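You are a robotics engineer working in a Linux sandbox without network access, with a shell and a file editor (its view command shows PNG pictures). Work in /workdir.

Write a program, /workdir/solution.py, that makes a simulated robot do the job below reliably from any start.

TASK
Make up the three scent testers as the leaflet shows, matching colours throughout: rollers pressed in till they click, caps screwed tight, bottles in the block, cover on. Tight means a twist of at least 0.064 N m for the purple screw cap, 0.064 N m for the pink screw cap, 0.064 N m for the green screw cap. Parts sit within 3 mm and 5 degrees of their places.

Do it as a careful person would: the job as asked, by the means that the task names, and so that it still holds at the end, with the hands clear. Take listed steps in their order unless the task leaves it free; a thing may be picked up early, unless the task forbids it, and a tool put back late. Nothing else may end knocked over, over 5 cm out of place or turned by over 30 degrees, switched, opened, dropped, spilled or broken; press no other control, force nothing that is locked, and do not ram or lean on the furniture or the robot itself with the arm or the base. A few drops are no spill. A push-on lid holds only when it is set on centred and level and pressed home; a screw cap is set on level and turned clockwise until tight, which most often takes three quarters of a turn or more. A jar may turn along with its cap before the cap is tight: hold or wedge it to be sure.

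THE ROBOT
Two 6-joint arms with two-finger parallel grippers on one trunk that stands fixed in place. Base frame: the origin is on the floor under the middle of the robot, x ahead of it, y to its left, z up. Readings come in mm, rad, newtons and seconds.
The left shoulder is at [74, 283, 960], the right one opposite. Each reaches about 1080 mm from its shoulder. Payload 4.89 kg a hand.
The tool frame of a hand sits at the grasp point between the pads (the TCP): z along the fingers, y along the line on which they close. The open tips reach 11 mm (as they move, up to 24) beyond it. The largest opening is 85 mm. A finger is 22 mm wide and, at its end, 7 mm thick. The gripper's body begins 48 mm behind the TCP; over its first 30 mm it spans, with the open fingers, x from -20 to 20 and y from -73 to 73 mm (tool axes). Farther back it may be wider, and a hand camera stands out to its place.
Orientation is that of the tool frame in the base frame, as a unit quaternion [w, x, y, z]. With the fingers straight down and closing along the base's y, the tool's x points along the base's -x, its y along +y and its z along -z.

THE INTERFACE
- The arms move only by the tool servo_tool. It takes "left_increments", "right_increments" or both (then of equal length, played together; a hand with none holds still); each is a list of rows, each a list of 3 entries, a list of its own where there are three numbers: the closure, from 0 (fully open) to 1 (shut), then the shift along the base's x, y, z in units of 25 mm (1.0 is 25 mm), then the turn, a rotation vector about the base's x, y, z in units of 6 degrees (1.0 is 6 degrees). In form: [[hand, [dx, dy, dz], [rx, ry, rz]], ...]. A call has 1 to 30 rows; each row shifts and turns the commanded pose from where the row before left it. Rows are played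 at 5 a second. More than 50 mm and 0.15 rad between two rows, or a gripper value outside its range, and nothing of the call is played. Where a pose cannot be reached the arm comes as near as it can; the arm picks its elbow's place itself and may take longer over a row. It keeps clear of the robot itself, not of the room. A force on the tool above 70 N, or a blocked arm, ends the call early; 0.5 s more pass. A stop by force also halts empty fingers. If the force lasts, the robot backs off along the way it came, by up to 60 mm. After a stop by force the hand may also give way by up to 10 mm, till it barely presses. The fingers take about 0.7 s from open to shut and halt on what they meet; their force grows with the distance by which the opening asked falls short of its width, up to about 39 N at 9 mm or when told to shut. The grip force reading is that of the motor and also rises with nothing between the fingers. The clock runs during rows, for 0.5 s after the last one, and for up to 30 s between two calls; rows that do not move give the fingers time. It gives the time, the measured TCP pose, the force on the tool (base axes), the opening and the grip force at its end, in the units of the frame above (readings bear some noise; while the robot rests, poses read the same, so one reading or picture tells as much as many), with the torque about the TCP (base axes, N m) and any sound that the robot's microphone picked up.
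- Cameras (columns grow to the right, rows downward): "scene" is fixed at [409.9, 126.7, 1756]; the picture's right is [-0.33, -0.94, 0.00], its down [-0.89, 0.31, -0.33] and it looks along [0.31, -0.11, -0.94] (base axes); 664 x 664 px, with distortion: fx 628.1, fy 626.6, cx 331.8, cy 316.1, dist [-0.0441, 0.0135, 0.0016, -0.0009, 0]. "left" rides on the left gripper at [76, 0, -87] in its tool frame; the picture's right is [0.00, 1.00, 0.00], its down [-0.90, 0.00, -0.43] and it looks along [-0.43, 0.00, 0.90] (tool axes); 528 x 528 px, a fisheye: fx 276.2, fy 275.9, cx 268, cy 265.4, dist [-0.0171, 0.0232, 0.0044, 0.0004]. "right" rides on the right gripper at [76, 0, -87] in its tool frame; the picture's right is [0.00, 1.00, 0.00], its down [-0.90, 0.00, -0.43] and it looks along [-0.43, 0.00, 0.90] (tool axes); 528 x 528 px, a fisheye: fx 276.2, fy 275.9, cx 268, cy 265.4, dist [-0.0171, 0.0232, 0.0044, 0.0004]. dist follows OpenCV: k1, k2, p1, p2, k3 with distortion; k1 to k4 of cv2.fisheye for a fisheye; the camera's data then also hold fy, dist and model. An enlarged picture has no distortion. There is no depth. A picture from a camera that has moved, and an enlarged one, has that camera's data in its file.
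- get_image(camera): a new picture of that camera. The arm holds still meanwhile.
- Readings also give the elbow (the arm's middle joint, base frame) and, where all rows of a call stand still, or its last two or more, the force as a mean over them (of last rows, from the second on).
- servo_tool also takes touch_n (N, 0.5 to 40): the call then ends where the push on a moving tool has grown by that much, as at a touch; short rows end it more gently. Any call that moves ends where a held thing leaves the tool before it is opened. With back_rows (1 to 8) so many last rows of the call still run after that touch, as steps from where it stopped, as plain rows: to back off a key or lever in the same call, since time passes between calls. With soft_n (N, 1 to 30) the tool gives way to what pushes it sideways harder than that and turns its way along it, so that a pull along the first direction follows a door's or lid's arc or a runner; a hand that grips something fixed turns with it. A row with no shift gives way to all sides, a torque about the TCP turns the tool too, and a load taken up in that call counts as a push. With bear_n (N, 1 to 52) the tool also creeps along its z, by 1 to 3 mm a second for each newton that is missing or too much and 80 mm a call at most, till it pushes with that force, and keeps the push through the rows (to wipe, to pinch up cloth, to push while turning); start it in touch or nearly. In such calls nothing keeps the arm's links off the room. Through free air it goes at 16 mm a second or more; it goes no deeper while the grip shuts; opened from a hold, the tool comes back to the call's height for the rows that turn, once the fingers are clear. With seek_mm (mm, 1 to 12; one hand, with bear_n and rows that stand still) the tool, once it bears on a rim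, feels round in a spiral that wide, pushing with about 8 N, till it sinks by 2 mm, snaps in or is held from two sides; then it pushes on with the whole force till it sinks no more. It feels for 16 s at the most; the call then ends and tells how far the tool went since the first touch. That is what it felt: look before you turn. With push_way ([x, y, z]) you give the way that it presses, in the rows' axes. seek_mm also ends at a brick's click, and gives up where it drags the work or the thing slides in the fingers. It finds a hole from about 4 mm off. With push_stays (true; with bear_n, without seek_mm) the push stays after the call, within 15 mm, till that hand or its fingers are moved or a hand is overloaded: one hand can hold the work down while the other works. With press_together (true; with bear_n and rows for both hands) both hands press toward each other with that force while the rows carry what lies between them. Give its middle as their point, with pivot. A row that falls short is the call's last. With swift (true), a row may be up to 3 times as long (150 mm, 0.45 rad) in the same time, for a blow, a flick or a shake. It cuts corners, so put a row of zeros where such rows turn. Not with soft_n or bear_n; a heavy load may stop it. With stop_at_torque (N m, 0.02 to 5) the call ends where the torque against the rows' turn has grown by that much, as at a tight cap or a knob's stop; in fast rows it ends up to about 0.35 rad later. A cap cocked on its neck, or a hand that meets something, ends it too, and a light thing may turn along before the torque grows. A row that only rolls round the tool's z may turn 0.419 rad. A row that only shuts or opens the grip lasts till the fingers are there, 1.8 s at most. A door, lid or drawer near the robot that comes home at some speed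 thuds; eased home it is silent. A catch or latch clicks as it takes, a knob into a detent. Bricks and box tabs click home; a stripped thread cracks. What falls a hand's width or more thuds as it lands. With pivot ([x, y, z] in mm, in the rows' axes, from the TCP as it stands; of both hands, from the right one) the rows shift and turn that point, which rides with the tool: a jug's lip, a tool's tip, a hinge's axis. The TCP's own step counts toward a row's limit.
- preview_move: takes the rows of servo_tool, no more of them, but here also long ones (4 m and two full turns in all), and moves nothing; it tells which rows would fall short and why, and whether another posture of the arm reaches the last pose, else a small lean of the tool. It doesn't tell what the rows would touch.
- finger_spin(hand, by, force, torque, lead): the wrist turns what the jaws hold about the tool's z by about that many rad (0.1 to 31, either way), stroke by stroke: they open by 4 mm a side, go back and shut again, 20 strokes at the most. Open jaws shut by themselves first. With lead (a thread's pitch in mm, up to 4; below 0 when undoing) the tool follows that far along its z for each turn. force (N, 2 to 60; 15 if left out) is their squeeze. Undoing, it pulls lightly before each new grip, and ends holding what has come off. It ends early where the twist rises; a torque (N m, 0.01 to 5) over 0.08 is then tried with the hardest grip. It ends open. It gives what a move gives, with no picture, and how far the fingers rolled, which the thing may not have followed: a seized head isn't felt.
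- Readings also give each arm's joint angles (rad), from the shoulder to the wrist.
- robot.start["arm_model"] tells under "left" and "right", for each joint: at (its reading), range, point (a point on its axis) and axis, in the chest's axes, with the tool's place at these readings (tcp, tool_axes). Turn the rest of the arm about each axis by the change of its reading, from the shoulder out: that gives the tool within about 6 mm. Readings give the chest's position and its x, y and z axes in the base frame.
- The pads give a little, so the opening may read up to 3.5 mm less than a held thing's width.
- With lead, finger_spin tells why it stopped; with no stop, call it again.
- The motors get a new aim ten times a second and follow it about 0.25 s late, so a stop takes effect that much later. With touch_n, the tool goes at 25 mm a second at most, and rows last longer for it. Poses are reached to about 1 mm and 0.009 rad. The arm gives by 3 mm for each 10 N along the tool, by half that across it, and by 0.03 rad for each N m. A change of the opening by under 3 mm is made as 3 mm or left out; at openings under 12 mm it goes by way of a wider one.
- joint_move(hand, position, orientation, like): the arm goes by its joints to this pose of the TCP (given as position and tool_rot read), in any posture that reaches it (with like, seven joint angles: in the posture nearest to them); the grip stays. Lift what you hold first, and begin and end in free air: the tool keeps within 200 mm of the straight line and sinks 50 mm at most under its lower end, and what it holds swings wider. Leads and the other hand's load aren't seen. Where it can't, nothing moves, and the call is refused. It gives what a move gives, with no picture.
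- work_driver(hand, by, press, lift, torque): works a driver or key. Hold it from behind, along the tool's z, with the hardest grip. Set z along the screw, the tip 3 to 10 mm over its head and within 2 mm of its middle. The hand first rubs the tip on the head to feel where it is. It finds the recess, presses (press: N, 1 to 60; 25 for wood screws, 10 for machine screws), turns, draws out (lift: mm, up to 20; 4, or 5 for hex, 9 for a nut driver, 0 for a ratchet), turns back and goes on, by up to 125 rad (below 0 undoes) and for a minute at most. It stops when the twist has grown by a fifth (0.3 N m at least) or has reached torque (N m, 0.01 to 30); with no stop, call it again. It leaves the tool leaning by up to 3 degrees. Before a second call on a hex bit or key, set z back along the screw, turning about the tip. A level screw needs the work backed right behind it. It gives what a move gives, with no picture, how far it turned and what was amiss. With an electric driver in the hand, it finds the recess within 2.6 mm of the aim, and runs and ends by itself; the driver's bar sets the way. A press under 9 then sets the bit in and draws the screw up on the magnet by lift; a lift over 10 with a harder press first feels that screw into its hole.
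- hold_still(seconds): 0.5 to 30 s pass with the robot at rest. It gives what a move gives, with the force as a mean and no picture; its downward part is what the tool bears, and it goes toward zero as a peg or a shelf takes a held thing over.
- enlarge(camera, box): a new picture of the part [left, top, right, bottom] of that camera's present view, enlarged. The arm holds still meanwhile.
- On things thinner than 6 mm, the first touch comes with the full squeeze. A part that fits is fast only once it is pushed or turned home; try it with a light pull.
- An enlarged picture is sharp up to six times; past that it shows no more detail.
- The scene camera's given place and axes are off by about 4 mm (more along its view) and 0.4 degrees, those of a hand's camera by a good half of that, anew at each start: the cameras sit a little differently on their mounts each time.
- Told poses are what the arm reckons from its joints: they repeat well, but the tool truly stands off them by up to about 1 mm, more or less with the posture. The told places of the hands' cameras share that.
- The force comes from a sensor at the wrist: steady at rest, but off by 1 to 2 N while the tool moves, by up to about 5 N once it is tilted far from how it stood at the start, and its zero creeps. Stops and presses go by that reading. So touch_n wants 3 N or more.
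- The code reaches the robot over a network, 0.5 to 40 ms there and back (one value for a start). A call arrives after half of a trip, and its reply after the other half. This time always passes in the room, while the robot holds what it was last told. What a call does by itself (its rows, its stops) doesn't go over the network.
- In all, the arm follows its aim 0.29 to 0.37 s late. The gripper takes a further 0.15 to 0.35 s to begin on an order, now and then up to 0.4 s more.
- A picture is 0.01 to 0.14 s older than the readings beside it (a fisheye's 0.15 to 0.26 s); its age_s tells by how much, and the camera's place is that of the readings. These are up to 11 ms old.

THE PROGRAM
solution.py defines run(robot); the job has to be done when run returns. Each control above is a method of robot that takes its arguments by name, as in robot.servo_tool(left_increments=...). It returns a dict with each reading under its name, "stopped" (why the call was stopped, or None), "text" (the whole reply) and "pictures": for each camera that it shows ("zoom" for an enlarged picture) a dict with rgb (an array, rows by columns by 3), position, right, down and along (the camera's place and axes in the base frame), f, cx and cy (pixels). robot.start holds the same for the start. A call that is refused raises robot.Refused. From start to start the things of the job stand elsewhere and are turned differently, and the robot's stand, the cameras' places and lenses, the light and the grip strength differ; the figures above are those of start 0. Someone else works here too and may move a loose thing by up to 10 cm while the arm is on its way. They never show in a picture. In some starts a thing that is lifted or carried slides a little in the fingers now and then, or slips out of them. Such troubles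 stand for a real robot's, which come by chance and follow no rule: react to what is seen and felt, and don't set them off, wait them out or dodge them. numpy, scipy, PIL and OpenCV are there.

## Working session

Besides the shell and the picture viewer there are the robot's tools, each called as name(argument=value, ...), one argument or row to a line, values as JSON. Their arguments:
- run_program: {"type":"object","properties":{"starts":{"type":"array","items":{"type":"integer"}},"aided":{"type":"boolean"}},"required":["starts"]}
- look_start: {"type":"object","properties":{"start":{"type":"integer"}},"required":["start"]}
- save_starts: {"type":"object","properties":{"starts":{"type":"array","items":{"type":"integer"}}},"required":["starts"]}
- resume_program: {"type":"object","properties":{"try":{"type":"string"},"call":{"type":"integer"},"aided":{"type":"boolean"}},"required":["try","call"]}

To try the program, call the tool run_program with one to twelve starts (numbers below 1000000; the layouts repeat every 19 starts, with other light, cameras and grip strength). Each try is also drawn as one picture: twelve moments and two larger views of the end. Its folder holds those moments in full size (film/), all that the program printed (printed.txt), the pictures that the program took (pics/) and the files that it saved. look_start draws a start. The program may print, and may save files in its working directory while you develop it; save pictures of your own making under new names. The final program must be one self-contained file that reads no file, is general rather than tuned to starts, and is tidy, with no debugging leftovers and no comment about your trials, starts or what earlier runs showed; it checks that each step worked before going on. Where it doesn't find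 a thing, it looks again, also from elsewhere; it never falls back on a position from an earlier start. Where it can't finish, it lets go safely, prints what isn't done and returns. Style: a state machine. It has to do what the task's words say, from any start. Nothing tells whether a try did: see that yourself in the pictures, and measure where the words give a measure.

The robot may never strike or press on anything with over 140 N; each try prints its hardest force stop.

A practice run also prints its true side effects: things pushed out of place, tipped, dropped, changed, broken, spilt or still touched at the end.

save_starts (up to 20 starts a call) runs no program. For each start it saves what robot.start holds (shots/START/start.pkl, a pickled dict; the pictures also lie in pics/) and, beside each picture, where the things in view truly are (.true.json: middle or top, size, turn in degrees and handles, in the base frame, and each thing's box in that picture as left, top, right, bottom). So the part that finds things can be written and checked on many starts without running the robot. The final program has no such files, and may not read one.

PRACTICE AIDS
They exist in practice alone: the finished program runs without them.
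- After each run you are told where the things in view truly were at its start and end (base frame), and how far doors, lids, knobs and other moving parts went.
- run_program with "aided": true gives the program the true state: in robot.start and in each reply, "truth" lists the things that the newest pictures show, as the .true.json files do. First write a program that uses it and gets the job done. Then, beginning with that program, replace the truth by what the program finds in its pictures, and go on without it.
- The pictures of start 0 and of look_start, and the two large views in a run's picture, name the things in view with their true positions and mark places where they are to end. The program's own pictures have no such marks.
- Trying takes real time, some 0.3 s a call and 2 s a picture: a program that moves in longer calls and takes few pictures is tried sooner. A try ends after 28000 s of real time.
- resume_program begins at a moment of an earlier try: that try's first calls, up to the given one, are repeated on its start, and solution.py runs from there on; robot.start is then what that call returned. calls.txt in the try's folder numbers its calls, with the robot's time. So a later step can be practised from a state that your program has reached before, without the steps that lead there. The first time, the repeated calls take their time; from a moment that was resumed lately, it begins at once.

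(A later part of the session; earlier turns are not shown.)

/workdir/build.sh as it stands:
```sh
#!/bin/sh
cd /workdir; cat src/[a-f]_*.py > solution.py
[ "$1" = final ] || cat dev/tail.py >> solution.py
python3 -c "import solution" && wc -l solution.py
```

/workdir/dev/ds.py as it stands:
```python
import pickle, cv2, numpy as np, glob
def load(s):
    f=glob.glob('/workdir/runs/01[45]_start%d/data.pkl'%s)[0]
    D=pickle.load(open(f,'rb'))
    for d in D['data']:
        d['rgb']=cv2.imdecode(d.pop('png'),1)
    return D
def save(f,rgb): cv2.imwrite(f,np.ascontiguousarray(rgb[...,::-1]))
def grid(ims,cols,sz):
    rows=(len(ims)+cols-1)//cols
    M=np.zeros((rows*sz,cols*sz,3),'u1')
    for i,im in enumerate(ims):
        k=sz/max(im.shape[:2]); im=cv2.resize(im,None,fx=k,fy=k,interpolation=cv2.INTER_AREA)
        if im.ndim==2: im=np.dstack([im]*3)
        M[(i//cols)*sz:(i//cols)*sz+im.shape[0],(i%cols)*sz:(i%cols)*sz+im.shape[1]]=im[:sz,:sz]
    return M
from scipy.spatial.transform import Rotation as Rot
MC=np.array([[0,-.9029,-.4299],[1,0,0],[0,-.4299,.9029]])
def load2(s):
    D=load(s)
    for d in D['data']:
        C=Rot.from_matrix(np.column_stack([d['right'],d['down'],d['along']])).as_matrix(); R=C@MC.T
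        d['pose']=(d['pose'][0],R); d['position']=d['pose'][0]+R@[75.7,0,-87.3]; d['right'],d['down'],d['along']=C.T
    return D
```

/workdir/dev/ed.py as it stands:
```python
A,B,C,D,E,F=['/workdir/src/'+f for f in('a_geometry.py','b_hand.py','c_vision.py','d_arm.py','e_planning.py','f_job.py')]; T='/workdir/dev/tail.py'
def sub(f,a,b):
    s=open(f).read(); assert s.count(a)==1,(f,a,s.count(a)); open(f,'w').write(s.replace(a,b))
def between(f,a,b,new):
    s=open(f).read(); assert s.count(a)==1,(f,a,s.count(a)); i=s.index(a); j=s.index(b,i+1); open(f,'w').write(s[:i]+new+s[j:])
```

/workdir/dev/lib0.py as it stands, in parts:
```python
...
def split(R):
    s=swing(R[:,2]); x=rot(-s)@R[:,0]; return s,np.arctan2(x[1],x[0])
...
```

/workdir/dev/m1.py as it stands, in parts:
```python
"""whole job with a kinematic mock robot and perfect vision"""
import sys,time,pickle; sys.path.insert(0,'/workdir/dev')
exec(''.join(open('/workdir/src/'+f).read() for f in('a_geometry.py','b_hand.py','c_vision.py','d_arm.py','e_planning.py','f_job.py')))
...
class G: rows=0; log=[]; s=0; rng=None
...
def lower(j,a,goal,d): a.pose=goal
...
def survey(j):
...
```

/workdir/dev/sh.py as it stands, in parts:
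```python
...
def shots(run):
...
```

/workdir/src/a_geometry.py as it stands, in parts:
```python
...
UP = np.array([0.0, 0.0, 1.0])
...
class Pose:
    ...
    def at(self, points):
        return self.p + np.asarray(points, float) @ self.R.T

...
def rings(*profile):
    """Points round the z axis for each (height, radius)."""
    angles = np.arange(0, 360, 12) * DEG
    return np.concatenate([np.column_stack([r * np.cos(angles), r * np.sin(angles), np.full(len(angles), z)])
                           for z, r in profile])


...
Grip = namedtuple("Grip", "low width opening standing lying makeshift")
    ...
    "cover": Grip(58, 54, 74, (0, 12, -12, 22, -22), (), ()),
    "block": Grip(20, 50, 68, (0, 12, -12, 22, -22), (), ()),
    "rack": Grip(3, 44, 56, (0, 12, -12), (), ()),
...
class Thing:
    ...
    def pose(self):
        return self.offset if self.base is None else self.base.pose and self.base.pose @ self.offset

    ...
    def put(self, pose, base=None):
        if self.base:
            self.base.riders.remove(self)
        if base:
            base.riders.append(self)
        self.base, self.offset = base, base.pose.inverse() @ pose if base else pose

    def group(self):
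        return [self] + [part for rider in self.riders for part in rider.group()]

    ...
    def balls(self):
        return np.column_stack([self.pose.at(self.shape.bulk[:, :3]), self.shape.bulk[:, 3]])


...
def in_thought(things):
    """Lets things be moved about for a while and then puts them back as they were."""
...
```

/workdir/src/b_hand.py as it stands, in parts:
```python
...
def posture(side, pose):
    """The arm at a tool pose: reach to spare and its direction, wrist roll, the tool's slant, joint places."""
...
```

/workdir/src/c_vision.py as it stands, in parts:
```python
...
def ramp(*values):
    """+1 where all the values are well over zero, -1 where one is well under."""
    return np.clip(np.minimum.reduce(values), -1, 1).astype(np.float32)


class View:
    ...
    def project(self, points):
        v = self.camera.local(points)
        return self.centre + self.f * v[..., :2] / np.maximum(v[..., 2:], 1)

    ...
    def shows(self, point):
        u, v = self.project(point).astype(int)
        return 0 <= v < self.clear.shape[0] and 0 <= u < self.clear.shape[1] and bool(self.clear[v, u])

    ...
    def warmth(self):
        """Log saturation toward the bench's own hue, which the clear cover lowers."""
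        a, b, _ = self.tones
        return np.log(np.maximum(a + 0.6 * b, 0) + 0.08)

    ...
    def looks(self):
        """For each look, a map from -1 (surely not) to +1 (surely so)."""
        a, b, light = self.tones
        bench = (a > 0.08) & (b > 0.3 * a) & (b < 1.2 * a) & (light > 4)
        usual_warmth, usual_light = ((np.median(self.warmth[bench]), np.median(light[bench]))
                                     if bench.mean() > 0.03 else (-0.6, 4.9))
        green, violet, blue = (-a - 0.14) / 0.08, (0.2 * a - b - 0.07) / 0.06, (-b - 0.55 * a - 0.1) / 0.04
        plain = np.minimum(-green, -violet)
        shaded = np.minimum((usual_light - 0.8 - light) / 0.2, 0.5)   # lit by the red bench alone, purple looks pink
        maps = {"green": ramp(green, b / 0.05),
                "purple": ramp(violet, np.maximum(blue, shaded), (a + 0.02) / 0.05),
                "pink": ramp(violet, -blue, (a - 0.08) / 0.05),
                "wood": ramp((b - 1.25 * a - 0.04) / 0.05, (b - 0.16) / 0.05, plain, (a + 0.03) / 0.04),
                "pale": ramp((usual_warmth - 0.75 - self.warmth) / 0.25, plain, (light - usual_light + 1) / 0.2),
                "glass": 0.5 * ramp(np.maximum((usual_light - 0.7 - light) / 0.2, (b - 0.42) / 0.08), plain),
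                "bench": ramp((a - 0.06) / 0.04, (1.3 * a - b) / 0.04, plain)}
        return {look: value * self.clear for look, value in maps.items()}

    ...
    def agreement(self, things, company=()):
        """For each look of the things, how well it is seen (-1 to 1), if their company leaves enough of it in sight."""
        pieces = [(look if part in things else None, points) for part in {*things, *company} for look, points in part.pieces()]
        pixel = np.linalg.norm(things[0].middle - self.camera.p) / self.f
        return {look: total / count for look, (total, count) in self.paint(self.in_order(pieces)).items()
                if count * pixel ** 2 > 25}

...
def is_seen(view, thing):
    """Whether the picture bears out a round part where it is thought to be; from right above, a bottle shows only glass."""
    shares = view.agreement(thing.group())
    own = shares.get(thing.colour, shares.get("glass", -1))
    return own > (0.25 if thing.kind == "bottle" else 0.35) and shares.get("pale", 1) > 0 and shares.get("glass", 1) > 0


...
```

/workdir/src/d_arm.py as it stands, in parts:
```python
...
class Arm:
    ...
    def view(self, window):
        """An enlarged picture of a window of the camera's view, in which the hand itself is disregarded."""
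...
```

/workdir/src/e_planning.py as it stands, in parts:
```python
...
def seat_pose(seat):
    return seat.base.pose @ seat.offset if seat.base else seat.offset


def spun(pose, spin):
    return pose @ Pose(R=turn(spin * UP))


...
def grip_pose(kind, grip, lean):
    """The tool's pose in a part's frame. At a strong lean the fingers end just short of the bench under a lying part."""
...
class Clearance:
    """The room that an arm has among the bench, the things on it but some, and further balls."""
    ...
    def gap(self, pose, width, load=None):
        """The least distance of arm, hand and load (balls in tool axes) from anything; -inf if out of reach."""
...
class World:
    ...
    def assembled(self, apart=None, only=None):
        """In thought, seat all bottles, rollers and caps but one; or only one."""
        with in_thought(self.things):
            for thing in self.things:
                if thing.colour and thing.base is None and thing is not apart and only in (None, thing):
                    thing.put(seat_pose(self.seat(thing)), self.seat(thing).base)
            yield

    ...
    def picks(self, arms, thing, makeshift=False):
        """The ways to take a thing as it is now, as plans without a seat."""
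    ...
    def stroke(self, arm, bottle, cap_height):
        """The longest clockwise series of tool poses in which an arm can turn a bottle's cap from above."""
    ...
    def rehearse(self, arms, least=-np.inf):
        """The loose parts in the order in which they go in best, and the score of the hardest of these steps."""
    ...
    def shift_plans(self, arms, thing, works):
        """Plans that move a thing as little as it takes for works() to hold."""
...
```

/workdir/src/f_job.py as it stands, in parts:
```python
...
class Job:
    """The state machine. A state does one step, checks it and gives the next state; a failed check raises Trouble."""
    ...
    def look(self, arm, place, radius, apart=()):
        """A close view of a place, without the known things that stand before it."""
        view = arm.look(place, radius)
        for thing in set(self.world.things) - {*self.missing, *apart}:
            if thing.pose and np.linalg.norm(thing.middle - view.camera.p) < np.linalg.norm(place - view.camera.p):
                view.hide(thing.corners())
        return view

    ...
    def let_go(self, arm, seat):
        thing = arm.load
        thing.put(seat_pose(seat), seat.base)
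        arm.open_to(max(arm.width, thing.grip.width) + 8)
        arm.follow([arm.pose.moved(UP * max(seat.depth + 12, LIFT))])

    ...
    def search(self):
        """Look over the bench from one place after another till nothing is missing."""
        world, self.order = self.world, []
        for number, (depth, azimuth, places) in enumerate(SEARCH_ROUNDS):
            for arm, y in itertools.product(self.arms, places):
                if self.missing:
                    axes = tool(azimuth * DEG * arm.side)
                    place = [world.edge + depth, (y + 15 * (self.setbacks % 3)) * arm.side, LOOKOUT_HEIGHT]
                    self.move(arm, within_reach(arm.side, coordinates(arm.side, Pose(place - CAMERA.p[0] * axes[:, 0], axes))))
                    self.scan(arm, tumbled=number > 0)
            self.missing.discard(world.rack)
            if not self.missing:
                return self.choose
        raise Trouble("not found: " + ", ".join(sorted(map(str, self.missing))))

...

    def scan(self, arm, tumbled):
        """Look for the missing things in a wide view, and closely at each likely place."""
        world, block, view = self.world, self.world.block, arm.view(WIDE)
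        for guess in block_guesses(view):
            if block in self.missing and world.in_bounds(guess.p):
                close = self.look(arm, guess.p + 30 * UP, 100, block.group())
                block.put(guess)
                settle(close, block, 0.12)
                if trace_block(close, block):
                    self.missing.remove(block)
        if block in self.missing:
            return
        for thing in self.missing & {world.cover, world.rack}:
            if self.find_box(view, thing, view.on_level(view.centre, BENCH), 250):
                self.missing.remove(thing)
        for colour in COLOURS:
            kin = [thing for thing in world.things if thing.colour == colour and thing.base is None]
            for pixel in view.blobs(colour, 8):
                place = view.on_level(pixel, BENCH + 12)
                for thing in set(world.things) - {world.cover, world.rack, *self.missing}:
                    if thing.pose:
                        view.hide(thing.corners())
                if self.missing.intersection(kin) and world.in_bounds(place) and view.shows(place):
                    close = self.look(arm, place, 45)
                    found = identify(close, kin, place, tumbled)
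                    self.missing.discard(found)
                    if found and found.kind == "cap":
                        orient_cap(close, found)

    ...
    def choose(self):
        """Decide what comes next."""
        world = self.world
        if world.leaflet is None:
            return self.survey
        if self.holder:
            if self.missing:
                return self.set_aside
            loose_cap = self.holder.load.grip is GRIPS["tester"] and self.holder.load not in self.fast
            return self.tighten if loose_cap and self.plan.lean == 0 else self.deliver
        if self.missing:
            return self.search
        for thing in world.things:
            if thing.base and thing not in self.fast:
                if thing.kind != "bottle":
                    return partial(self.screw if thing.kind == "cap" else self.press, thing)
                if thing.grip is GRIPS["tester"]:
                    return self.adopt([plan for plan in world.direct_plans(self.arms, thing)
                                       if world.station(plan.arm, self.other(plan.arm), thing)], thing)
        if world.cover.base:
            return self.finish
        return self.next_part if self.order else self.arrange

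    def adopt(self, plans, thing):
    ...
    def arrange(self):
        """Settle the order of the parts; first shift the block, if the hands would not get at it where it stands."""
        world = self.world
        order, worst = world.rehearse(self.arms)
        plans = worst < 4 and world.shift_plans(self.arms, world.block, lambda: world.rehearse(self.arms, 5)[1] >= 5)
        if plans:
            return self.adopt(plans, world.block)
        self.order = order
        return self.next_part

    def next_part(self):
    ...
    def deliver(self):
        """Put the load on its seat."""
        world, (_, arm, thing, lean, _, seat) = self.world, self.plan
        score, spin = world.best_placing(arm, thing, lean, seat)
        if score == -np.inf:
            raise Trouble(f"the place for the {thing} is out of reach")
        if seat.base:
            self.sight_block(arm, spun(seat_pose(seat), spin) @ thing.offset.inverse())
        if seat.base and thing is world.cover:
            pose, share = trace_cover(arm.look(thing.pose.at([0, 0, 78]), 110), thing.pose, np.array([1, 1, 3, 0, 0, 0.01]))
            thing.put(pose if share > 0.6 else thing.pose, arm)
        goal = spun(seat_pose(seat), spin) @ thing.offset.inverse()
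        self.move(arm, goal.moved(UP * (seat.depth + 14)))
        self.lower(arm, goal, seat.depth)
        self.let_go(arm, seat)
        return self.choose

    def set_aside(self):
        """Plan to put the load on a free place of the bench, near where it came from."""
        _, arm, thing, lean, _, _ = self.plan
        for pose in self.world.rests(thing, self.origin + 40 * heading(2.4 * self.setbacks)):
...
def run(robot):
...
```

```bash
cd /workdir; grep -n -B22 -A28 "slipped" runs/023_start2/log.txt | cut -c1-210; echo; grep -B7 -A3 "Trouble" runs/023_start1/log.txt | cut -c1-200;  grep -h "truth moved" runs/023_start1/log.txt
```

```text
98- 491 #294    !! ['touch'] [705.5, -80.4, 847.9] [-0.4, 0.4, 1.5]
99- 491 #294   lowered [-0.3 -0.3 -0.2] F [-0.4  0.4  1.5]
100- 494 #296 FETCH purple cap right 60 24 
101- 504 #300   hover purple cap err [-0.1 -0.2  0.5] -0 tilt 90 {'pu': 0.9} (0, np.float32(1.2806404))
102- 504 #300 FETCH purple cap right 60 22 
103- 513 #304   hover purple cap err [-1.  -0.3  0.5] -0 tilt 90 {'pu': 0.96} (1, np.float32(-0.07158089))
104- 520 #309   grasp 22.8 [-0.   0.3  0.3]
105- 521 #311   lifted err [-1.2 -1.1  0.1] -86 tilt 90 tool [ 1.4 -0.5 -0.7] w 22.8 F [ 0.2  0.4 -0.7]
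106- 533 #314   block [705.9 -80.5] -74.4 z 0.0 err [-0.  -0.5  0. ] -0 0.90 193
107- 536 #316   held err [ 0.3  0.3 -1.4] 0 tilt 0 tool [ 1.4  0.3 -0.5] w 22.8 F [-0.4  0.2 -0.9]
108- 542 #320    !! ['touch'] [692.8, -23.7, 834.5] [-0.9, -0.2, 0.7]
109- 542 #320   lowered [ 0.1  0.5 -1.1] F [-0.9 -0.2  0.7]
110- 557 #326   block [706.2 -80.5] -74.6 z -0.1 err [ 0.2 -0.4 -0.1] 0 0.98 182
111- 563 #331   grasp 22.0 [-0.2  0.9 -0.2]
112- 568 #332    bore 4 z 848.9 [-0.4 -0.3  3.3] 0.0
113- 587 #340   grasp 22.8 [ 0.  -0.4  0.1]
114- 592 #341    bore 4 z 847.1 [ 0.8 -0.4  3.6] 0.0
115- 595 #343 SCREWED purple cap [ 0.1 -0.1 46.5]
116- 595 #343 FETCH purple bottle left 0 26 
117- 602 #346   block [706.3 -80.5] -74.9 z 0.1 err [ 0.3 -0.5  0.1] 0 0.89 128
118- 610 #352   grasp 22.8 [-0.4  0.4 -0.7]
119- 611 #353    !! ['stopped in row 3 (left hand): the held thing left the tool; the commanded pose is now the measured one'] [694.9, -39.1, 881.3] [-0.4, 0.0, 0.8]
120: 611 #353 Trouble: the purple bottle slipped out of the fingers
121- 706 #411 searched; missing ['purple bottle']
122- 706 #411        rack err [-2.5  2.7  0.5] -3 tilt 0
123- 706 #411        green cap err [ 1.1 -8.1  0.5] 3 tilt 90
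124- 706 #411 Trouble: not found: purple bottle
125- 802 #469 searched; missing ['purple bottle']
126- 802 #469        rack err [ 2.9 -2.3  0.5] 3 tilt 0
127- 802 #469 Trouble: not found: purple bottle
128- 899 #527 searched; missing ['purple bottle']
129- 899 #527 Trouble: not found: purple bottle
130- 995 #584 searched; missing ['purple bottle']
131- 995 #584        rack err [-3.  -0.5  0.5] -6 tilt 0
132- 995 #584        green cap err [ 0.8 -8.3  0.5] 3 tilt 90
133- 995 #584 Trouble: not found: purple bottle
134-1090 #640 searched; missing ['purple bottle']
135-1090 #640        green cap err [ 0.8 -7.2  0.5] 2 tilt 90
136-1090 #640 Trouble: not found: purple bottle
137-1158 #684 searched; missing []
138-1158 #684        purple bottle err [-29.9  40.3 -24.5] 38 tilt 0
139-1158 #684 FETCH block right 22 12 to rest [738.6 -80.5 750.1]
140-1164 #687   block [706.6 -80.2] -74.9 z 0.9 err [ 0.6 -0.2  0.9] 0 0.68 143
141-1173 #693   grasp 46.0 [0.3 0.1 1. ]
142-1174 #695    ** truth moved purple tester bottle [695.0, -40.0, 787.0] -> [696.0, -40.0, 819.0] -102.0 0
143-1174 #695   lifted err [-0.1 -0.1  0.6] 0 tilt 0 tool [-0.3 -0.1  0.6] w 46.0 F [ 0.3  0.5 -4.1]
144-1177 #697    ** truth moved purple tester bottle [696.0, -40.0, 819.0] -> [746.0, -40.0, 799.0] -128.0 0
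145-1177 #697   held err [0.1 0.1 0.7] -0 tilt 1 tool [-0.2  0.   0.7] w 46.0 F [-0.5  0.2 -2.9]
146-1181 #700    !! ['touch'] [739.4, -76.8, 795.6] [-0.1, 0.5, -2.7]
147-1181 #700   lowered [0.1 0.1 0.9] F [-0.1  0.5 -2.7]
148-1183 #702 FETCH purple bottle left 76 15 

 183 #122   block [822.  45.] -169.4 z 0.8 err [-1.  -1.   0.8] -0 0.87 134
 188 #126    !! ['touch'] [780.6, 36.8, 857.0] [0.3, 0.0, 2.3]
 190 #127    !! ['heard: snap'] [781.4, 36.4, 855.2] [-3.4, 1.2, 29.5]
 190 #127    bore 30 z 855.2 [-3.4  1.2 29.5] 0.01
 193 #129 PRESSED green roller
 193 #129 FETCH pink roller right -94 46 to rest [724.1  29.2 758. ]
 203 #133   hover pink roller err [-0.8  0.8  0.2] 2 tilt 94 {'pa': -0.27, 'pi': 0.67} 
 203 #133 Trouble: the pink roller is not where it was
 225 #148 searched; missing []
 225 #148        purple roller err [0.2 0.6 0.2] 72 tilt 94
 225 #148        purple cap err [-1.3  0.7  0.5] -180 tilt 90
 225 #148        pink cap err [-0.4  1.   0.5] 180 tilt 90
 225 #148        green cap err [-1.4 -1.6  0.5] -177 tilt 90
 225 #148 FETCH pink roller right -94 46 to rest [724.1  29.2 758. ]
 233 #151   hover pink roller err [-0.5  0.7  0.2] 2 tilt 94 {'pa': -0.25, 'pi': 0.69} 
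 233 #151 Trouble: the pink roller is not where it was
 254 #166 searched; missing []
 254 #166        purple roller err [0.1 0.7 0.2] 70 tilt 94
 254 #166        purple cap err [-1.7  0.4  0.5] 180 tilt 90
```

View /workdir/runs/023_start2/film.png

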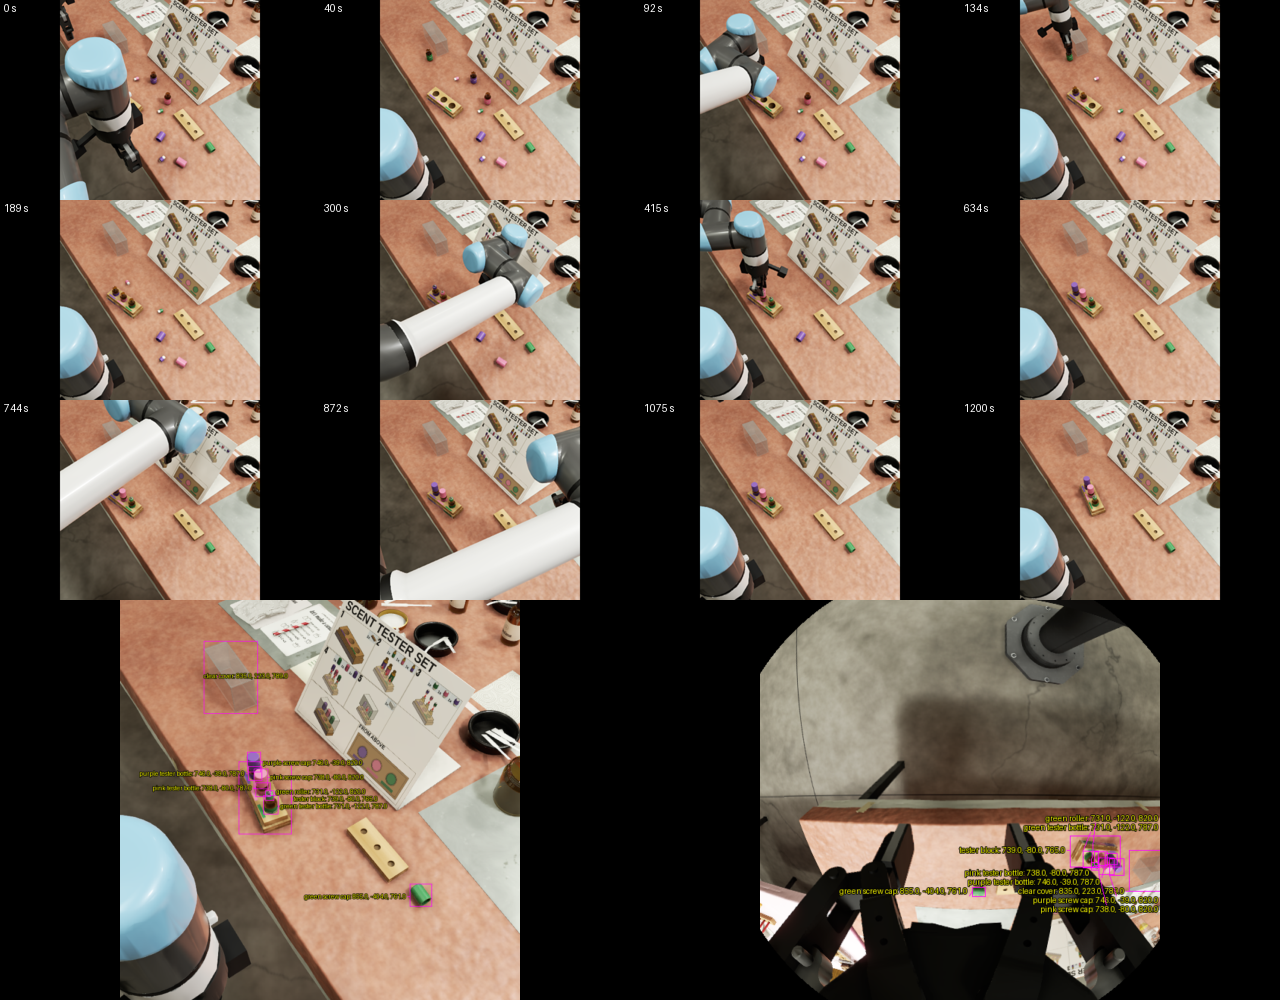

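```bash
cd /workdir; OMP_NUM_THREADS=1 python3 dev/sh.py 023_start1 "(133,151)" 2 450; cat /tmp/m2.txt | grep -E "<<" | cut -c1-420; wc -l /tmp/m2.txt
```

```text
42 14s 1014 moved green roller moved green bottle RELAY-block:r12(23) RELAY-grC:r72(46) RELAY-rack:r0(24) <<Trouble: there is no way to handle the green roller>> <<Trouble: there is no way to handle the green roller>> <<Trouble: there is no way to handle the green roller>> <<Trouble: there is no way to handle the green roller>> <<Not done: cover, purple bottle, pink bottle, green bottle, green roller, purple cap, pin
48 12s 877 moved purple roller moved green bottle RELAY-block:l12(21) <<Trouble: there is no way to handle the purple roller>> <<Trouble: there is no way to handle the purple roller>> <<Trouble: there is no way to handle the purple roller>> <<Trouble: there is no way to handle the purple roller>> <<Not done: cover, purple bottle, pink bottle, green bottle, purple roller, purple cap, pink cap, green cap>>
63 6s 1100 moved pink bottle moved purple roller RELAY-grR:l-94(43) <<Trouble: there is no room to turn the pink cap>> <<Trouble: there is no room to turn the pink cap>> <<Trouble: there is no room to turn the pink cap>> <<Trouble: there is no room to turn the pink cap>> <<Not done: cover, purple bottle, pink bottle, green bottle, purple cap, pink cap, green cap>>
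79 12s 847 moved rack moved pink cap RELAY-grR:l94(47) <<Trouble: there is no way to handle the purple roller>> <<Trouble: there is no way to handle the purple roller>> <<Trouble: there is no way to handle the purple roller>> <<Trouble: there is no way to handle the purple roller>> <<Not done: cover, purple bottle, pink bottle, green bottle, purple roller, purple cap, pink cap, green cap>>
94 9s 740 moved purple roller moved purple bottle <<Trouble: there is no way to handle the purple roller>> <<Trouble: there is no way to handle the purple roller>> <<Trouble: there is no way to handle the purple roller>> <<Trouble: there is no way to handle the purple roller>> <<Not done: cover, purple bottle, pink bottle, green bottle, purple roller, purple cap, pink cap, green cap>>
92 /tmp/m2.txt
```

View /tmp/a.png

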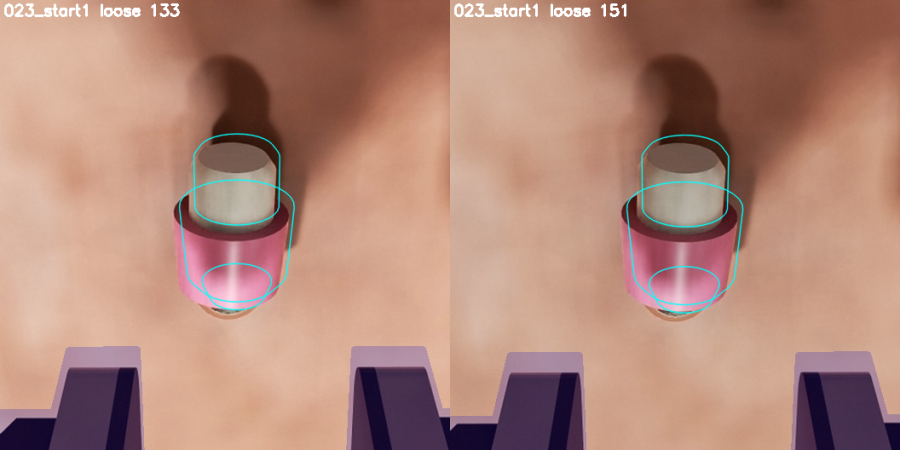

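```bash
cd /workdir; cat > dev/k4.py <<'EOF'
import sys; sys.path.insert(0,'/workdir/dev')
from sh import *
for r in sorted(glob.glob('/workdir/runs/*/shots.pkl')):
    r=r.split('/')[-2]
    try: S=[v for v in shots(r) if v.tag=='loose' and v.things[0].kind=='roller']
    except Exception as e: continue
    out=[]
    for v in S:
        t=v.things[0]; a,b,l=v.tones; bench=(a>0.08)&(b>0.3*a)&(b<1.2*a)&(l>4)
        m=np.zeros(a.shape,np.uint8); cv2.fillConvexPoly(m,cv2.convexHull(np.int32(v.project(t.pose.at(rings((1,4),(6,4)))))),1)
        uw=np.median(v.warmth[bench]); out.append('%.2f/%.2f/%.2f'%(uw,uw-np.median(v.warmth[m>0]),uw-np.percentile(v.warmth[bench],3)))
    if out: print(r,' '.join(out))
EOF
OMP_NUM_THREADS=1 python3 dev/k4.py; cat > /tmp/t.py <<'EOF'
import sys; sys.path.insert(0,'/workdir/dev')
import m1
from m1 import *
print=builtins.print
ims=[]
for s in (42,48,63,79,94):
    G.s,G.rows,G.log,G.rng=s,0,[],np.random.default_rng(s)
    J=[]; i0=Job.__init__
    def init(j,r): i0(j,r); J.append(j)
    Job.__init__=init; m1.SETBACKS=1; run(R); Job.__init__=i0
    w=J[0].world; im=np.full((420,900,3),255,np.uint8); px=lambda p:(int(450-p[1]),int(980-p[0]))
    for b in w.backdrop[:36]: cv2.circle(im,px(b),2,(0,0,0),-1)
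    cv2.line(im,(0,int(980-w.edge)),(900,int(980-w.edge)),(0,0,0))
    for t in w.things:
        for b in t.balls(): cv2.circle(im,px(b),max(int(b[3]),1),{'purple':(200,60,120),'pink':(180,120,255),'green':(60,160,40),None:(120,120,120)}[t.colour],1)
        if t.colour and t.lying: cv2.circle(im,px(t.pose.p),3,(0,0,0),-1)
    cv2.putText(im,'%d %s'%(s,[l for l in G.log if 'Trouble' in l][0]),(5,15),0,.5,(0,0,0)); ims.append(im)
ims.append(im*0+255)
cv2.imwrite('/tmp/a.png',cv2.resize(np.vstack([np.hstack(ims[i:i+2]) for i in(0,2,4)]),None,fx=.8,fy=.8,interpolation=cv2.INTER_AREA))
EOF
OMP_NUM_THREADS=1 python3 /tmp/t.py
```

```text
016_start0 -0.51/0.48/0.09
018_start0 -0.51/0.51/0.10 -0.56/1.97/0.38 -0.52/2.01/0.12
019_start2 -0.86/1.67/0.25 -0.79/0.61/0.31 -0.57/-0.19/0.68 -1.03/1.50/0.21 -0.87/1.66/0.50
019_start3 -0.58/0.45/0.14
019_start5 -0.78/0.07/0.23 -0.66/1.87/0.29 -0.79/0.64/0.24 -0.73/1.79/0.34
019_start6 -0.63/0.53/0.29 -0.60/1.59/0.38 -0.47/2.06/0.16 -0.63/1.68/0.17
022_start5 -0.76/1.77/0.22 -0.78/0.66/0.27 -0.72/1.81/0.35
023_start1 -0.91/1.62/0.25 -1.01/0.58/0.31 -0.99/0.64/0.32 -1.02/1.04/0.25 -0.62/0.62/0.51 -0.73/1.80/0.24
023_start2 -0.86/1.67/0.24 -0.79/0.63/0.32 -1.02/1.51/0.22 -0.87/1.65/0.51
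023_start5 -0.76/1.77/0.23 -0.79/0.65/0.26 -0.71/1.82/0.37
```

View /tmp/a.png

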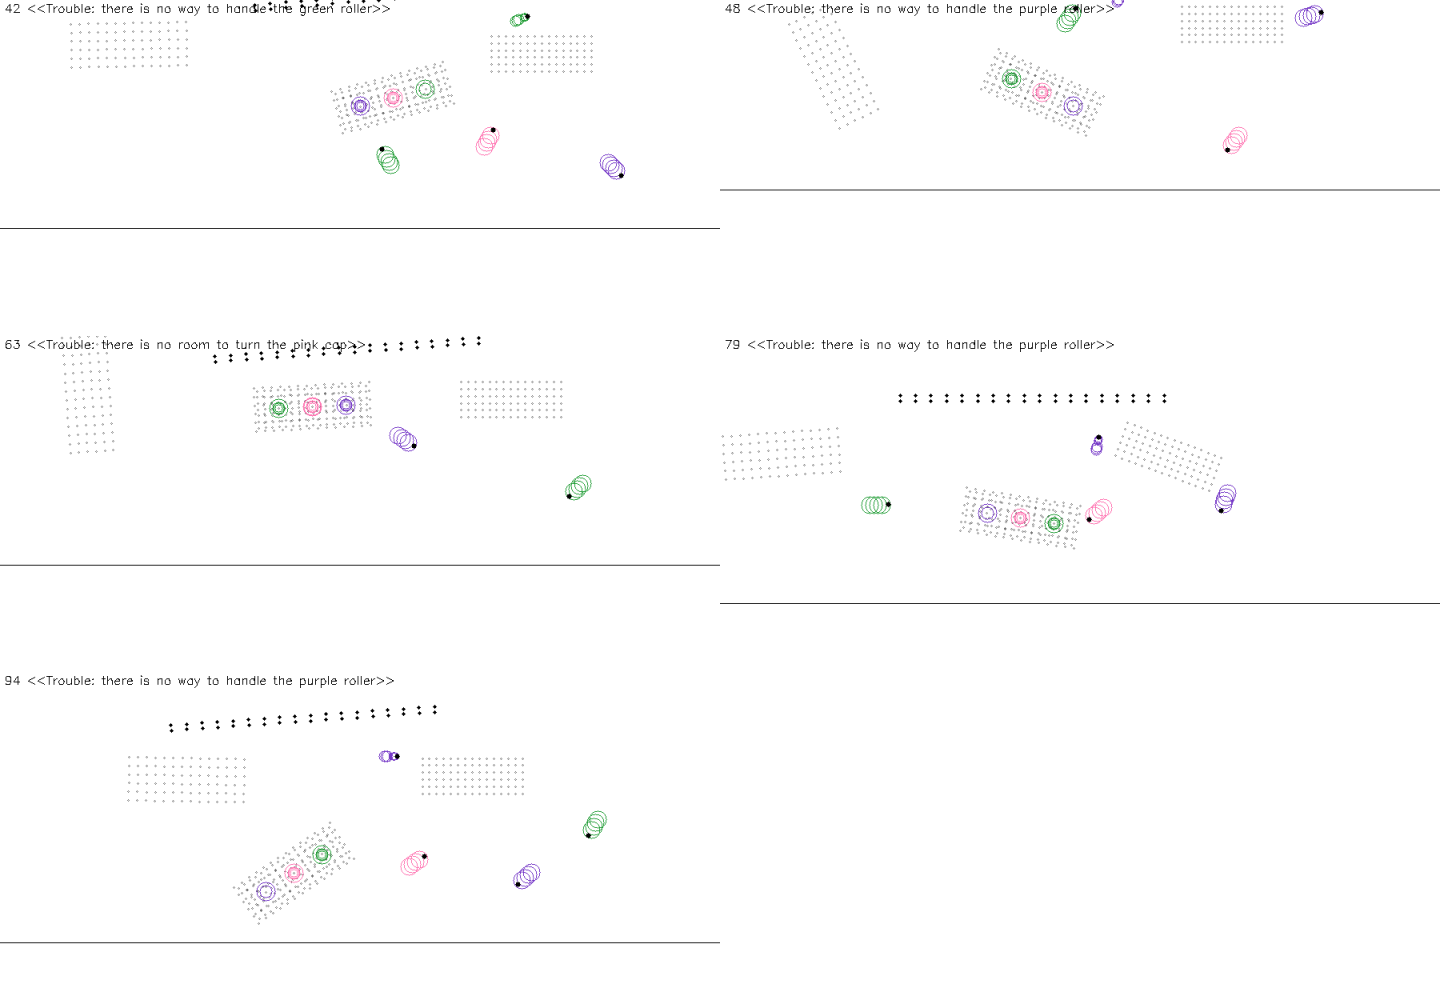

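```bash
cd /workdir; cat > /tmp/t.py <<'EOF'
import sys; sys.path.insert(0,'/workdir/dev')
import m1
from m1 import *
print=builtins.print
s=63
G.s,G.rows,G.log,G.rng=s,0,[],np.random.default_rng(s)
j=Job(R); j.survey(); w=j.world; arms=j.arms
print(w.rehearse(arms)[1], w.block.pose.p, w.leaflet.p, w.edge)
print([(p.arm.name,p.lean,round(p.score)) for p in w.picks(arms,w.block)])
with w.assembled():
    print([[len(w.stroke(a,b,h)) for a in arms for h in (51,48.5,46.5)] for b in w.bottles.values()])
print([(str(t),t.middle) for t in w.things])
print(len(w.shift_plans(arms,w.block,lambda:w.rehearse(arms,5)[1]>=5)))
for a in arms:
  room=Clearance(w,a,[w.block])
  for lean in (0,12,-12,22,-22,35,-35):
    for spin in (0,np.pi):
        P=spun(w.block.pose,spin)@grip_pose('block',w.block.grip,lean); print(a.name,lean,spin>0,'%.1f'%room.gap(P,68),'%.1f'%room.gap(P,56),'%.0f'%posture(a.side,P).slack,end=' | ')
  print()
EOF
OMP_NUM_THREADS=1 python3 /tmp/t.py
```

```text
-inf [891.  59. 750.] [955.  16. 750.] 693.3604762313734
[]
[[0, 0, 0, 0, 0, 0], [0, 0, 0, 0, 0, 0], [46, 42, 42, 0, 0, 0]]
[('block', array([891.,  59., 765.])), ('cover', array([907., 340., 789.])), ('rack', array([ 900., -189.,  756.])), ('purple bottle', array([804.,  41., 779.])), ('pink bottle', array([825., 187., 779.])), ('green bottle', array([749.,  38., 779.])), ('purple roller', array([800., -92., 757.])), ('pink roller', array([803., -18., 757.])), ('green roller', array([808.,  94., 757.])), ('purple cap', array([851., -54., 762.])), ('pink cap', array([ 768., -158.,  762.])), ('green cap', array([ 790., -273.,  762.]))]
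0
left 0 False 0.7 5.4 7 | left 0 True 0.7 5.4 7 | left 12 False -inf -inf -18 | left 12 True -0.2 5.0 30 | left -12 False -0.2 5.0 30 | left -12 True -inf -inf -18 | left 22 False -inf -inf -40 | left 22 True -0.6 4.9 47 | left -22 False -0.6 4.9 47 | left -22 True -inf -inf -40 | left 35 False -inf -inf -70 | left 35 True -1.3 3.6 65 | left -35 False -1.3 3.6 65 | left -35 True -inf -inf -70 | 
right 0 False -inf -inf -47 | right 0 True -inf -inf -47 | right 12 False -inf -inf -23 | right 12 True -inf -inf -72 | right -12 False -inf -inf -72 | right -12 True -inf -inf -23 | right 22 False -inf -inf -6 | right 22 True -inf -inf -95 | right -22 False -inf -inf -95 | right -22 True -inf -inf -6 | right 35 False -0.1 3.1 13 | right 35 True -inf -inf -124 | right -35 False -inf -inf -124 | right -35 True -0.1 3.1 13 | 
```

```bash
cd /workdir; cat > /tmp/e.py <<'EOF'
exec(open('/workdir/dev/ed.py').read())
sub(A,'Grip(20, 50, 68,','Grip(20, 46, 56,')
sub(C,'"pale": ramp((usual_warmth - 0.75 - self.warmth) / 0.25,','"pale": ramp((usual_warmth - 0.62 - self.warmth) / 0.3,')
sub(C,'shares.get("pale", 1) > 0 and','shares.get("pale", 1) > -0.4 and')
sub(F,'''        for thing in self.missing & {world.cover, world.rack}:
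''','''        if self.plan and self.plan.thing.colour and self.plan.thing in self.missing:
            self.check_seat(arm, view, self.plan.thing)
        for thing in self.missing & {world.cover, world.rack}:
''')
sub(F,'''    def scan(self, arm, tumbled):
''','''    def check_seat(self, arm, view, thing):
        """See whether a part that got away has fallen onto its seat."""
        seat, company = self.world.seat(thing), self.world.block.group()
        if seat.base in company and view.shows(seat_pose(seat).p):
            close = self.look(arm, seat_pose(seat).p + 30 * UP, 55, company)
            with in_thought([thing, seat.base]):
                thing.put(seat_pose(seat), seat.base)
                seated = close.agreement(thing.group(), company).get(thing.colour, -1) > 0.35
            if seated:
                thing.put(seat_pose(seat), seat.base)
                self.missing.remove(thing)

    def scan(self, arm, tumbled):
''')
sub(F,'''        if self.missing:
            return self.search
''','''        if self.missing:
            return self.search
        if not self.order and not world.cover.base:
            return self.arrange
''')
sub(F,'''        if world.cover.base:
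            return self.finish
        return self.next_part if self.order else self.arrange
''','''        return self.finish if world.cover.base else self.next_part
''')
sub(F,'''        self.order = order
        return self.next_part
''','''        self.order = order
        return self.choose
''')
EOF
python3 /tmp/e.py; ./build.sh; export OMP_NUM_THREADS=1; python3 dev/m1.py "(63,6,4,10)" | cut -c1-300; sed -n 350,356p runs/023_start2/calls.txt
```

```text
1726 solution.py
63 11s 2095 moved pink bottle moved purple roller RELAY-block:l12(17) RELAY-grR:l-94(43) RELAY-puC:r90(45) 
6 12s 2129 RELAY-block:l0(18) RELAY-grR:l-94(44) RELAY-puC:r90(45) 
4 12s 2214 RELAY-block:r12(23) RELAY-grC:r72(46) RELAY-piR:r106(33) 
10 11s 1949 RELAY-block:l12(22) RELAY-grC:l60(50) 
350 607.6 s servo_tool
351 608.6 s servo_tool
352 609.9 s servo_tool
353 611.1 s servo_tool
354 613.4 s servo_tool
355 616.2 s servo_tool
356 616.3 s enlarge
```

```bash
cd /workdir; cat > /tmp/e.py <<'EOF'
exec(open('/workdir/dev/ed.py').read())
sub(F,'''        self.lower(arm, goal, seat.depth)
        self.let_go(arm, seat)
''','''        try:
            self.lower(arm, goal, seat.depth)
        finally:
            if seat.base and thing is world.cover and not arm.load:   # it has slid down over the testers by itself
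                thing.put(seat_pose(seat), seat.base)
        self.let_go(arm, seat)
''')
EOF
python3 /tmp/e.py; ./build.sh; cat > dev/sum.sh <<'EOF'
#!/bin/sh
# context of troubles in the logs of a batch
for f in /workdir/runs/$1*/log.txt; do echo "== $f $(grep -c touch $f) touches, $(tail -1 $f)"; grep -B${2:-3} -E "Trouble|thud|crack" $f | cut -c1-190 | head -${3:-30}; grep "truth moved" $f | cut -c1-160 | head -4; done
EOF
chmod +x dev/sum.sh
```

```text
1730 solution.py
```

run_program(
  starts=[2,3,4,6],
  aided=true,
)

```text
start 2: the program ran to its end; ended at 1109 s after 648 calls; force stops 0; side effects: none; picture: runs/024_start2/film.png
truly, at the start (base frame, mm): tester block middle [705.0, -81.0, 765.0], turned -74.0 degrees; purple tester bottle middle [855.0, -53.0, 779.0], turned 41.0 degrees; pink tester bottle middle [844.0, -167.0, 779.0], turned 92.0 degrees; green tester bottle middle [767.0, 156.0, 779.0], turned 41.0 degrees; clear cover middle [835.0, 223.0, 789.0], turned -94.0 degrees; purple roller middle [697.0, -345.0, 757.0], turned -171.0 degrees; purple screw cap middle [738.0, -277.0, 761.0], turned -156.0 degrees; pink roller middle [805.0, -5.0, 757.0], turned -6.0 degrees; pink screw cap middle [743.0, -392.0, 761.0], turned 111.0 degrees; green roller middle [799.0, -187.0, 757.0], turned -9.0 degrees; green screw cap middle [855.0, -404.0, 761.0], turned -95.0 degrees; roller rack middle [850.0, -290.0, 756.0], turned -90.0 degrees
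truly, at the end (base frame, mm): tester block middle [704.0, -83.0, 765.0], turned -75.0 degrees; purple tester bottle middle [693.0, -42.0, 787.0], turned -87.0 degrees; pink tester bottle middle [704.0, -83.0, 787.0], turned -65.0 degrees; green tester bottle middle [715.0, -123.0, 787.0], turned -99.0 degrees; clear cover middle [704.0, -84.0, 805.0], turned -75.0 degrees; purple roller middle [693.0, -42.0, 820.0], turned 30.0 degrees; purple screw cap middle [693.0, -42.0, 820.0], turned 94.0 degrees; pink roller middle [704.0, -83.0, 820.0], turned 54.0 degrees; pink screw cap middle [704.0, -83.0, 820.0], turned 162.0 degrees; green roller middle [715.0, -123.0, 820.0], turned 168.0 degrees; green screw cap middle [715.0, -123.0, 820.0], turned 10.0 degrees
Trouble: the green roller slipped out of the fingers
Trouble: the green roller did not come to stand at its place
Trouble: the pink bottle slipped out of the fingers
The three testers are made up.

start 3: the program ran to its end; ended at 911 s after 520 calls; force stops 0; side effects: none; picture: runs/024_start3/film.png
truly, at the start (base frame, mm): tester block middle [753.0, 74.0, 765.0], turned -99.0 degrees; purple tester bottle middle [781.0, 182.0, 779.0], turned -116.0 degrees; pink tester bottle middle [837.0, 134.0, 779.0], turned -169.0 degrees; green tester bottle middle [699.0, 286.0, 779.0], turned 94.0 degrees; clear cover middle [831.0, 373.0, 789.0], turned 94.0 degrees; purple roller middle [842.0, -22.0, 757.0], turned 169.0 degrees; purple screw cap middle [777.0, -182.0, 761.0], turned 161.0 degrees; pink roller middle [851.0, -249.0, 757.0], turned -153.0 degrees; pink screw cap middle [786.0, -86.0, 761.0], turned 102.0 degrees; green roller middle [703.0, -183.0,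 757.0], turned 16.0 degrees; green screw cap middle [768.0, 255.0, 761.0], turned -87.0 degrees; roller rack middle [850.0, -140.0, 756.0], turned -90.0 degrees
truly, at the end (base frame, mm): tester block middle [754.0, 75.0, 765.0], turned -99.0 degrees; purple tester bottle middle [761.0, 116.0, 787.0], turned 113.0 degrees; pink tester bottle middle [754.0, 75.0, 787.0], turned 11.0 degrees; green tester bottle middle [747.0, 33.0, 787.0], turned -68.0 degrees; clear cover middle [755.0, 74.0, 805.0], turned -100.0 degrees; purple screw cap middle [761.0, 116.0, 820.0], turned -156.0 degrees; pink roller middle [754.0, 75.0, 820.0], turned 18.0 degrees; pink screw cap middle [754.0, 75.0, 820.0], turned -67.0 degrees; green roller middle [747.0, 33.0, 820.0], turned 149.0 degrees; green screw cap middle [747.0, 33.0, 820.0], turned -8.0 degrees
truly, parts that move: spray button slides from 0 (shut) to 4 (open) mm: -0 at the start, -0 to -0 on the way, -0 at the end
The three testers are made up.

start 4: the program ran to its end; ended at 956 s after 534 calls; force stops 0; side effects: none; picture: runs/024_start4/film.png
truly, at the start (base frame, mm): tester block middle [879.0, -42.0, 765.0], turned -101.0 degrees; purple tester bottle middle [713.0, -170.0, 779.0], turned -52.0 degrees; pink tester bottle middle [854.0, 280.0, 779.0], turned -35.0 degrees; green tester bottle middle [809.0, 226.0, 779.0], turned 177.0 degrees; clear cover middle [926.0, 290.0, 789.0], turned -89.0 degrees; purple roller middle [818.0, 78.0, 757.0], turned -160.0 degrees; purple screw cap middle [771.0, -316.0, 761.0], turned -135.0 degrees; pink roller middle [850.0, -278.0, 757.0], turned 79.0 degrees; pink screw cap middle [804.0, -159.0, 761.0], turned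 -28.0 degrees; green roller middle [884.0, -146.0, 757.0], turned 119.0 degrees; green screw cap middle [797.0, -63.0, 761.0], turned 111.0 degrees; roller rack middle [900.0, -240.0, 756.0], turned -90.0 degrees
truly, at the end (base frame, mm): tester block middle [862.0, -43.0, 765.0], turned -74.0 degrees; purple tester bottle middle [850.0, -3.0, 787.0], turned 178.0 degrees; pink tester bottle middle [861.0, -42.0, 787.0], turned -54.0 degrees; green tester bottle middle [873.0, -84.0, 787.0], turned 127.0 degrees; clear cover middle [862.0, -44.0, 805.0], turned -74.0 degrees; purple screw cap middle [850.0, -3.0, 820.0], turned -162.0 degrees; pink roller middle [861.0, -42.0, 820.0], turned 41.0 degrees; pink screw cap middle [861.0, -42.0, 820.0], turned 166.0 degrees; green screw cap middle [873.0, -84.0, 820.0], turned 6.0 degrees
The three testers are made up.

start 6: the program ran to its end; ended at 914 s after 540 calls; force stops 0; side effects: none; picture: runs/024_start6/film.png
truly, at the start (base frame, mm): tester block middle [889.0, 61.0, 765.0], turned 93.0 degrees; purple tester bottle middle [803.0, 40.0, 779.0], turned 84.0 degrees; pink tester bottle middle [780.0, 154.0, 779.0], turned -8.0 degrees; green tester bottle middle [748.0, 38.0, 779.0], turned 90.0 degrees; clear cover middle [906.0, 339.0, 789.0], turned -176.0 degrees; purple roller middle [754.0, -36.0, 757.0], turned -82.0 degrees; purple screw cap middle [850.0, -55.0, 761.0], turned -124.0 degrees; pink roller middle [803.0, -18.0, 757.0], turned 176.0 degrees; pink screw cap middle [768.0, -157.0, 761.0], turned 19.0 degrees; green roller middle [807.0, 95.0, 757.0], turned -8.0 degrees; green screw cap middle [791.0, -274.0, 761.0], turned 133.0 degrees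; roller rack middle [900.0, -190.0, 756.0], turned -90.0 degrees
truly, at the end (base frame, mm): tester block middle [868.0, 59.0, 765.0], turned 79.0 degrees; purple tester bottle middle [859.0, 18.0, 787.0], turned -40.0 degrees; pink tester bottle middle [867.0, 59.0, 787.0], turned -170.0 degrees; green tester bottle middle [876.0, 100.0, 787.0], turned 9.0 degrees; clear cover middle [869.0, 59.0, 805.0], turned 79.0 degrees; purple roller middle [859.0, 18.0, 820.0], turned 152.0 degrees; purple screw cap middle [859.0, 18.0, 820.0], turned -16.0 degrees; pink roller middle [867.0, 59.0, 820.0], turned 37.0 degrees; pink screw cap middle [867.0, 59.0, 820.0], turned -41.0 degrees; green roller middle [876.0, 100.0, 820.0], turned -21.0 degrees; green screw cap middle [876.0, 100.0, 820.0], turned -48.0 degrees
The three testers are made up.
```

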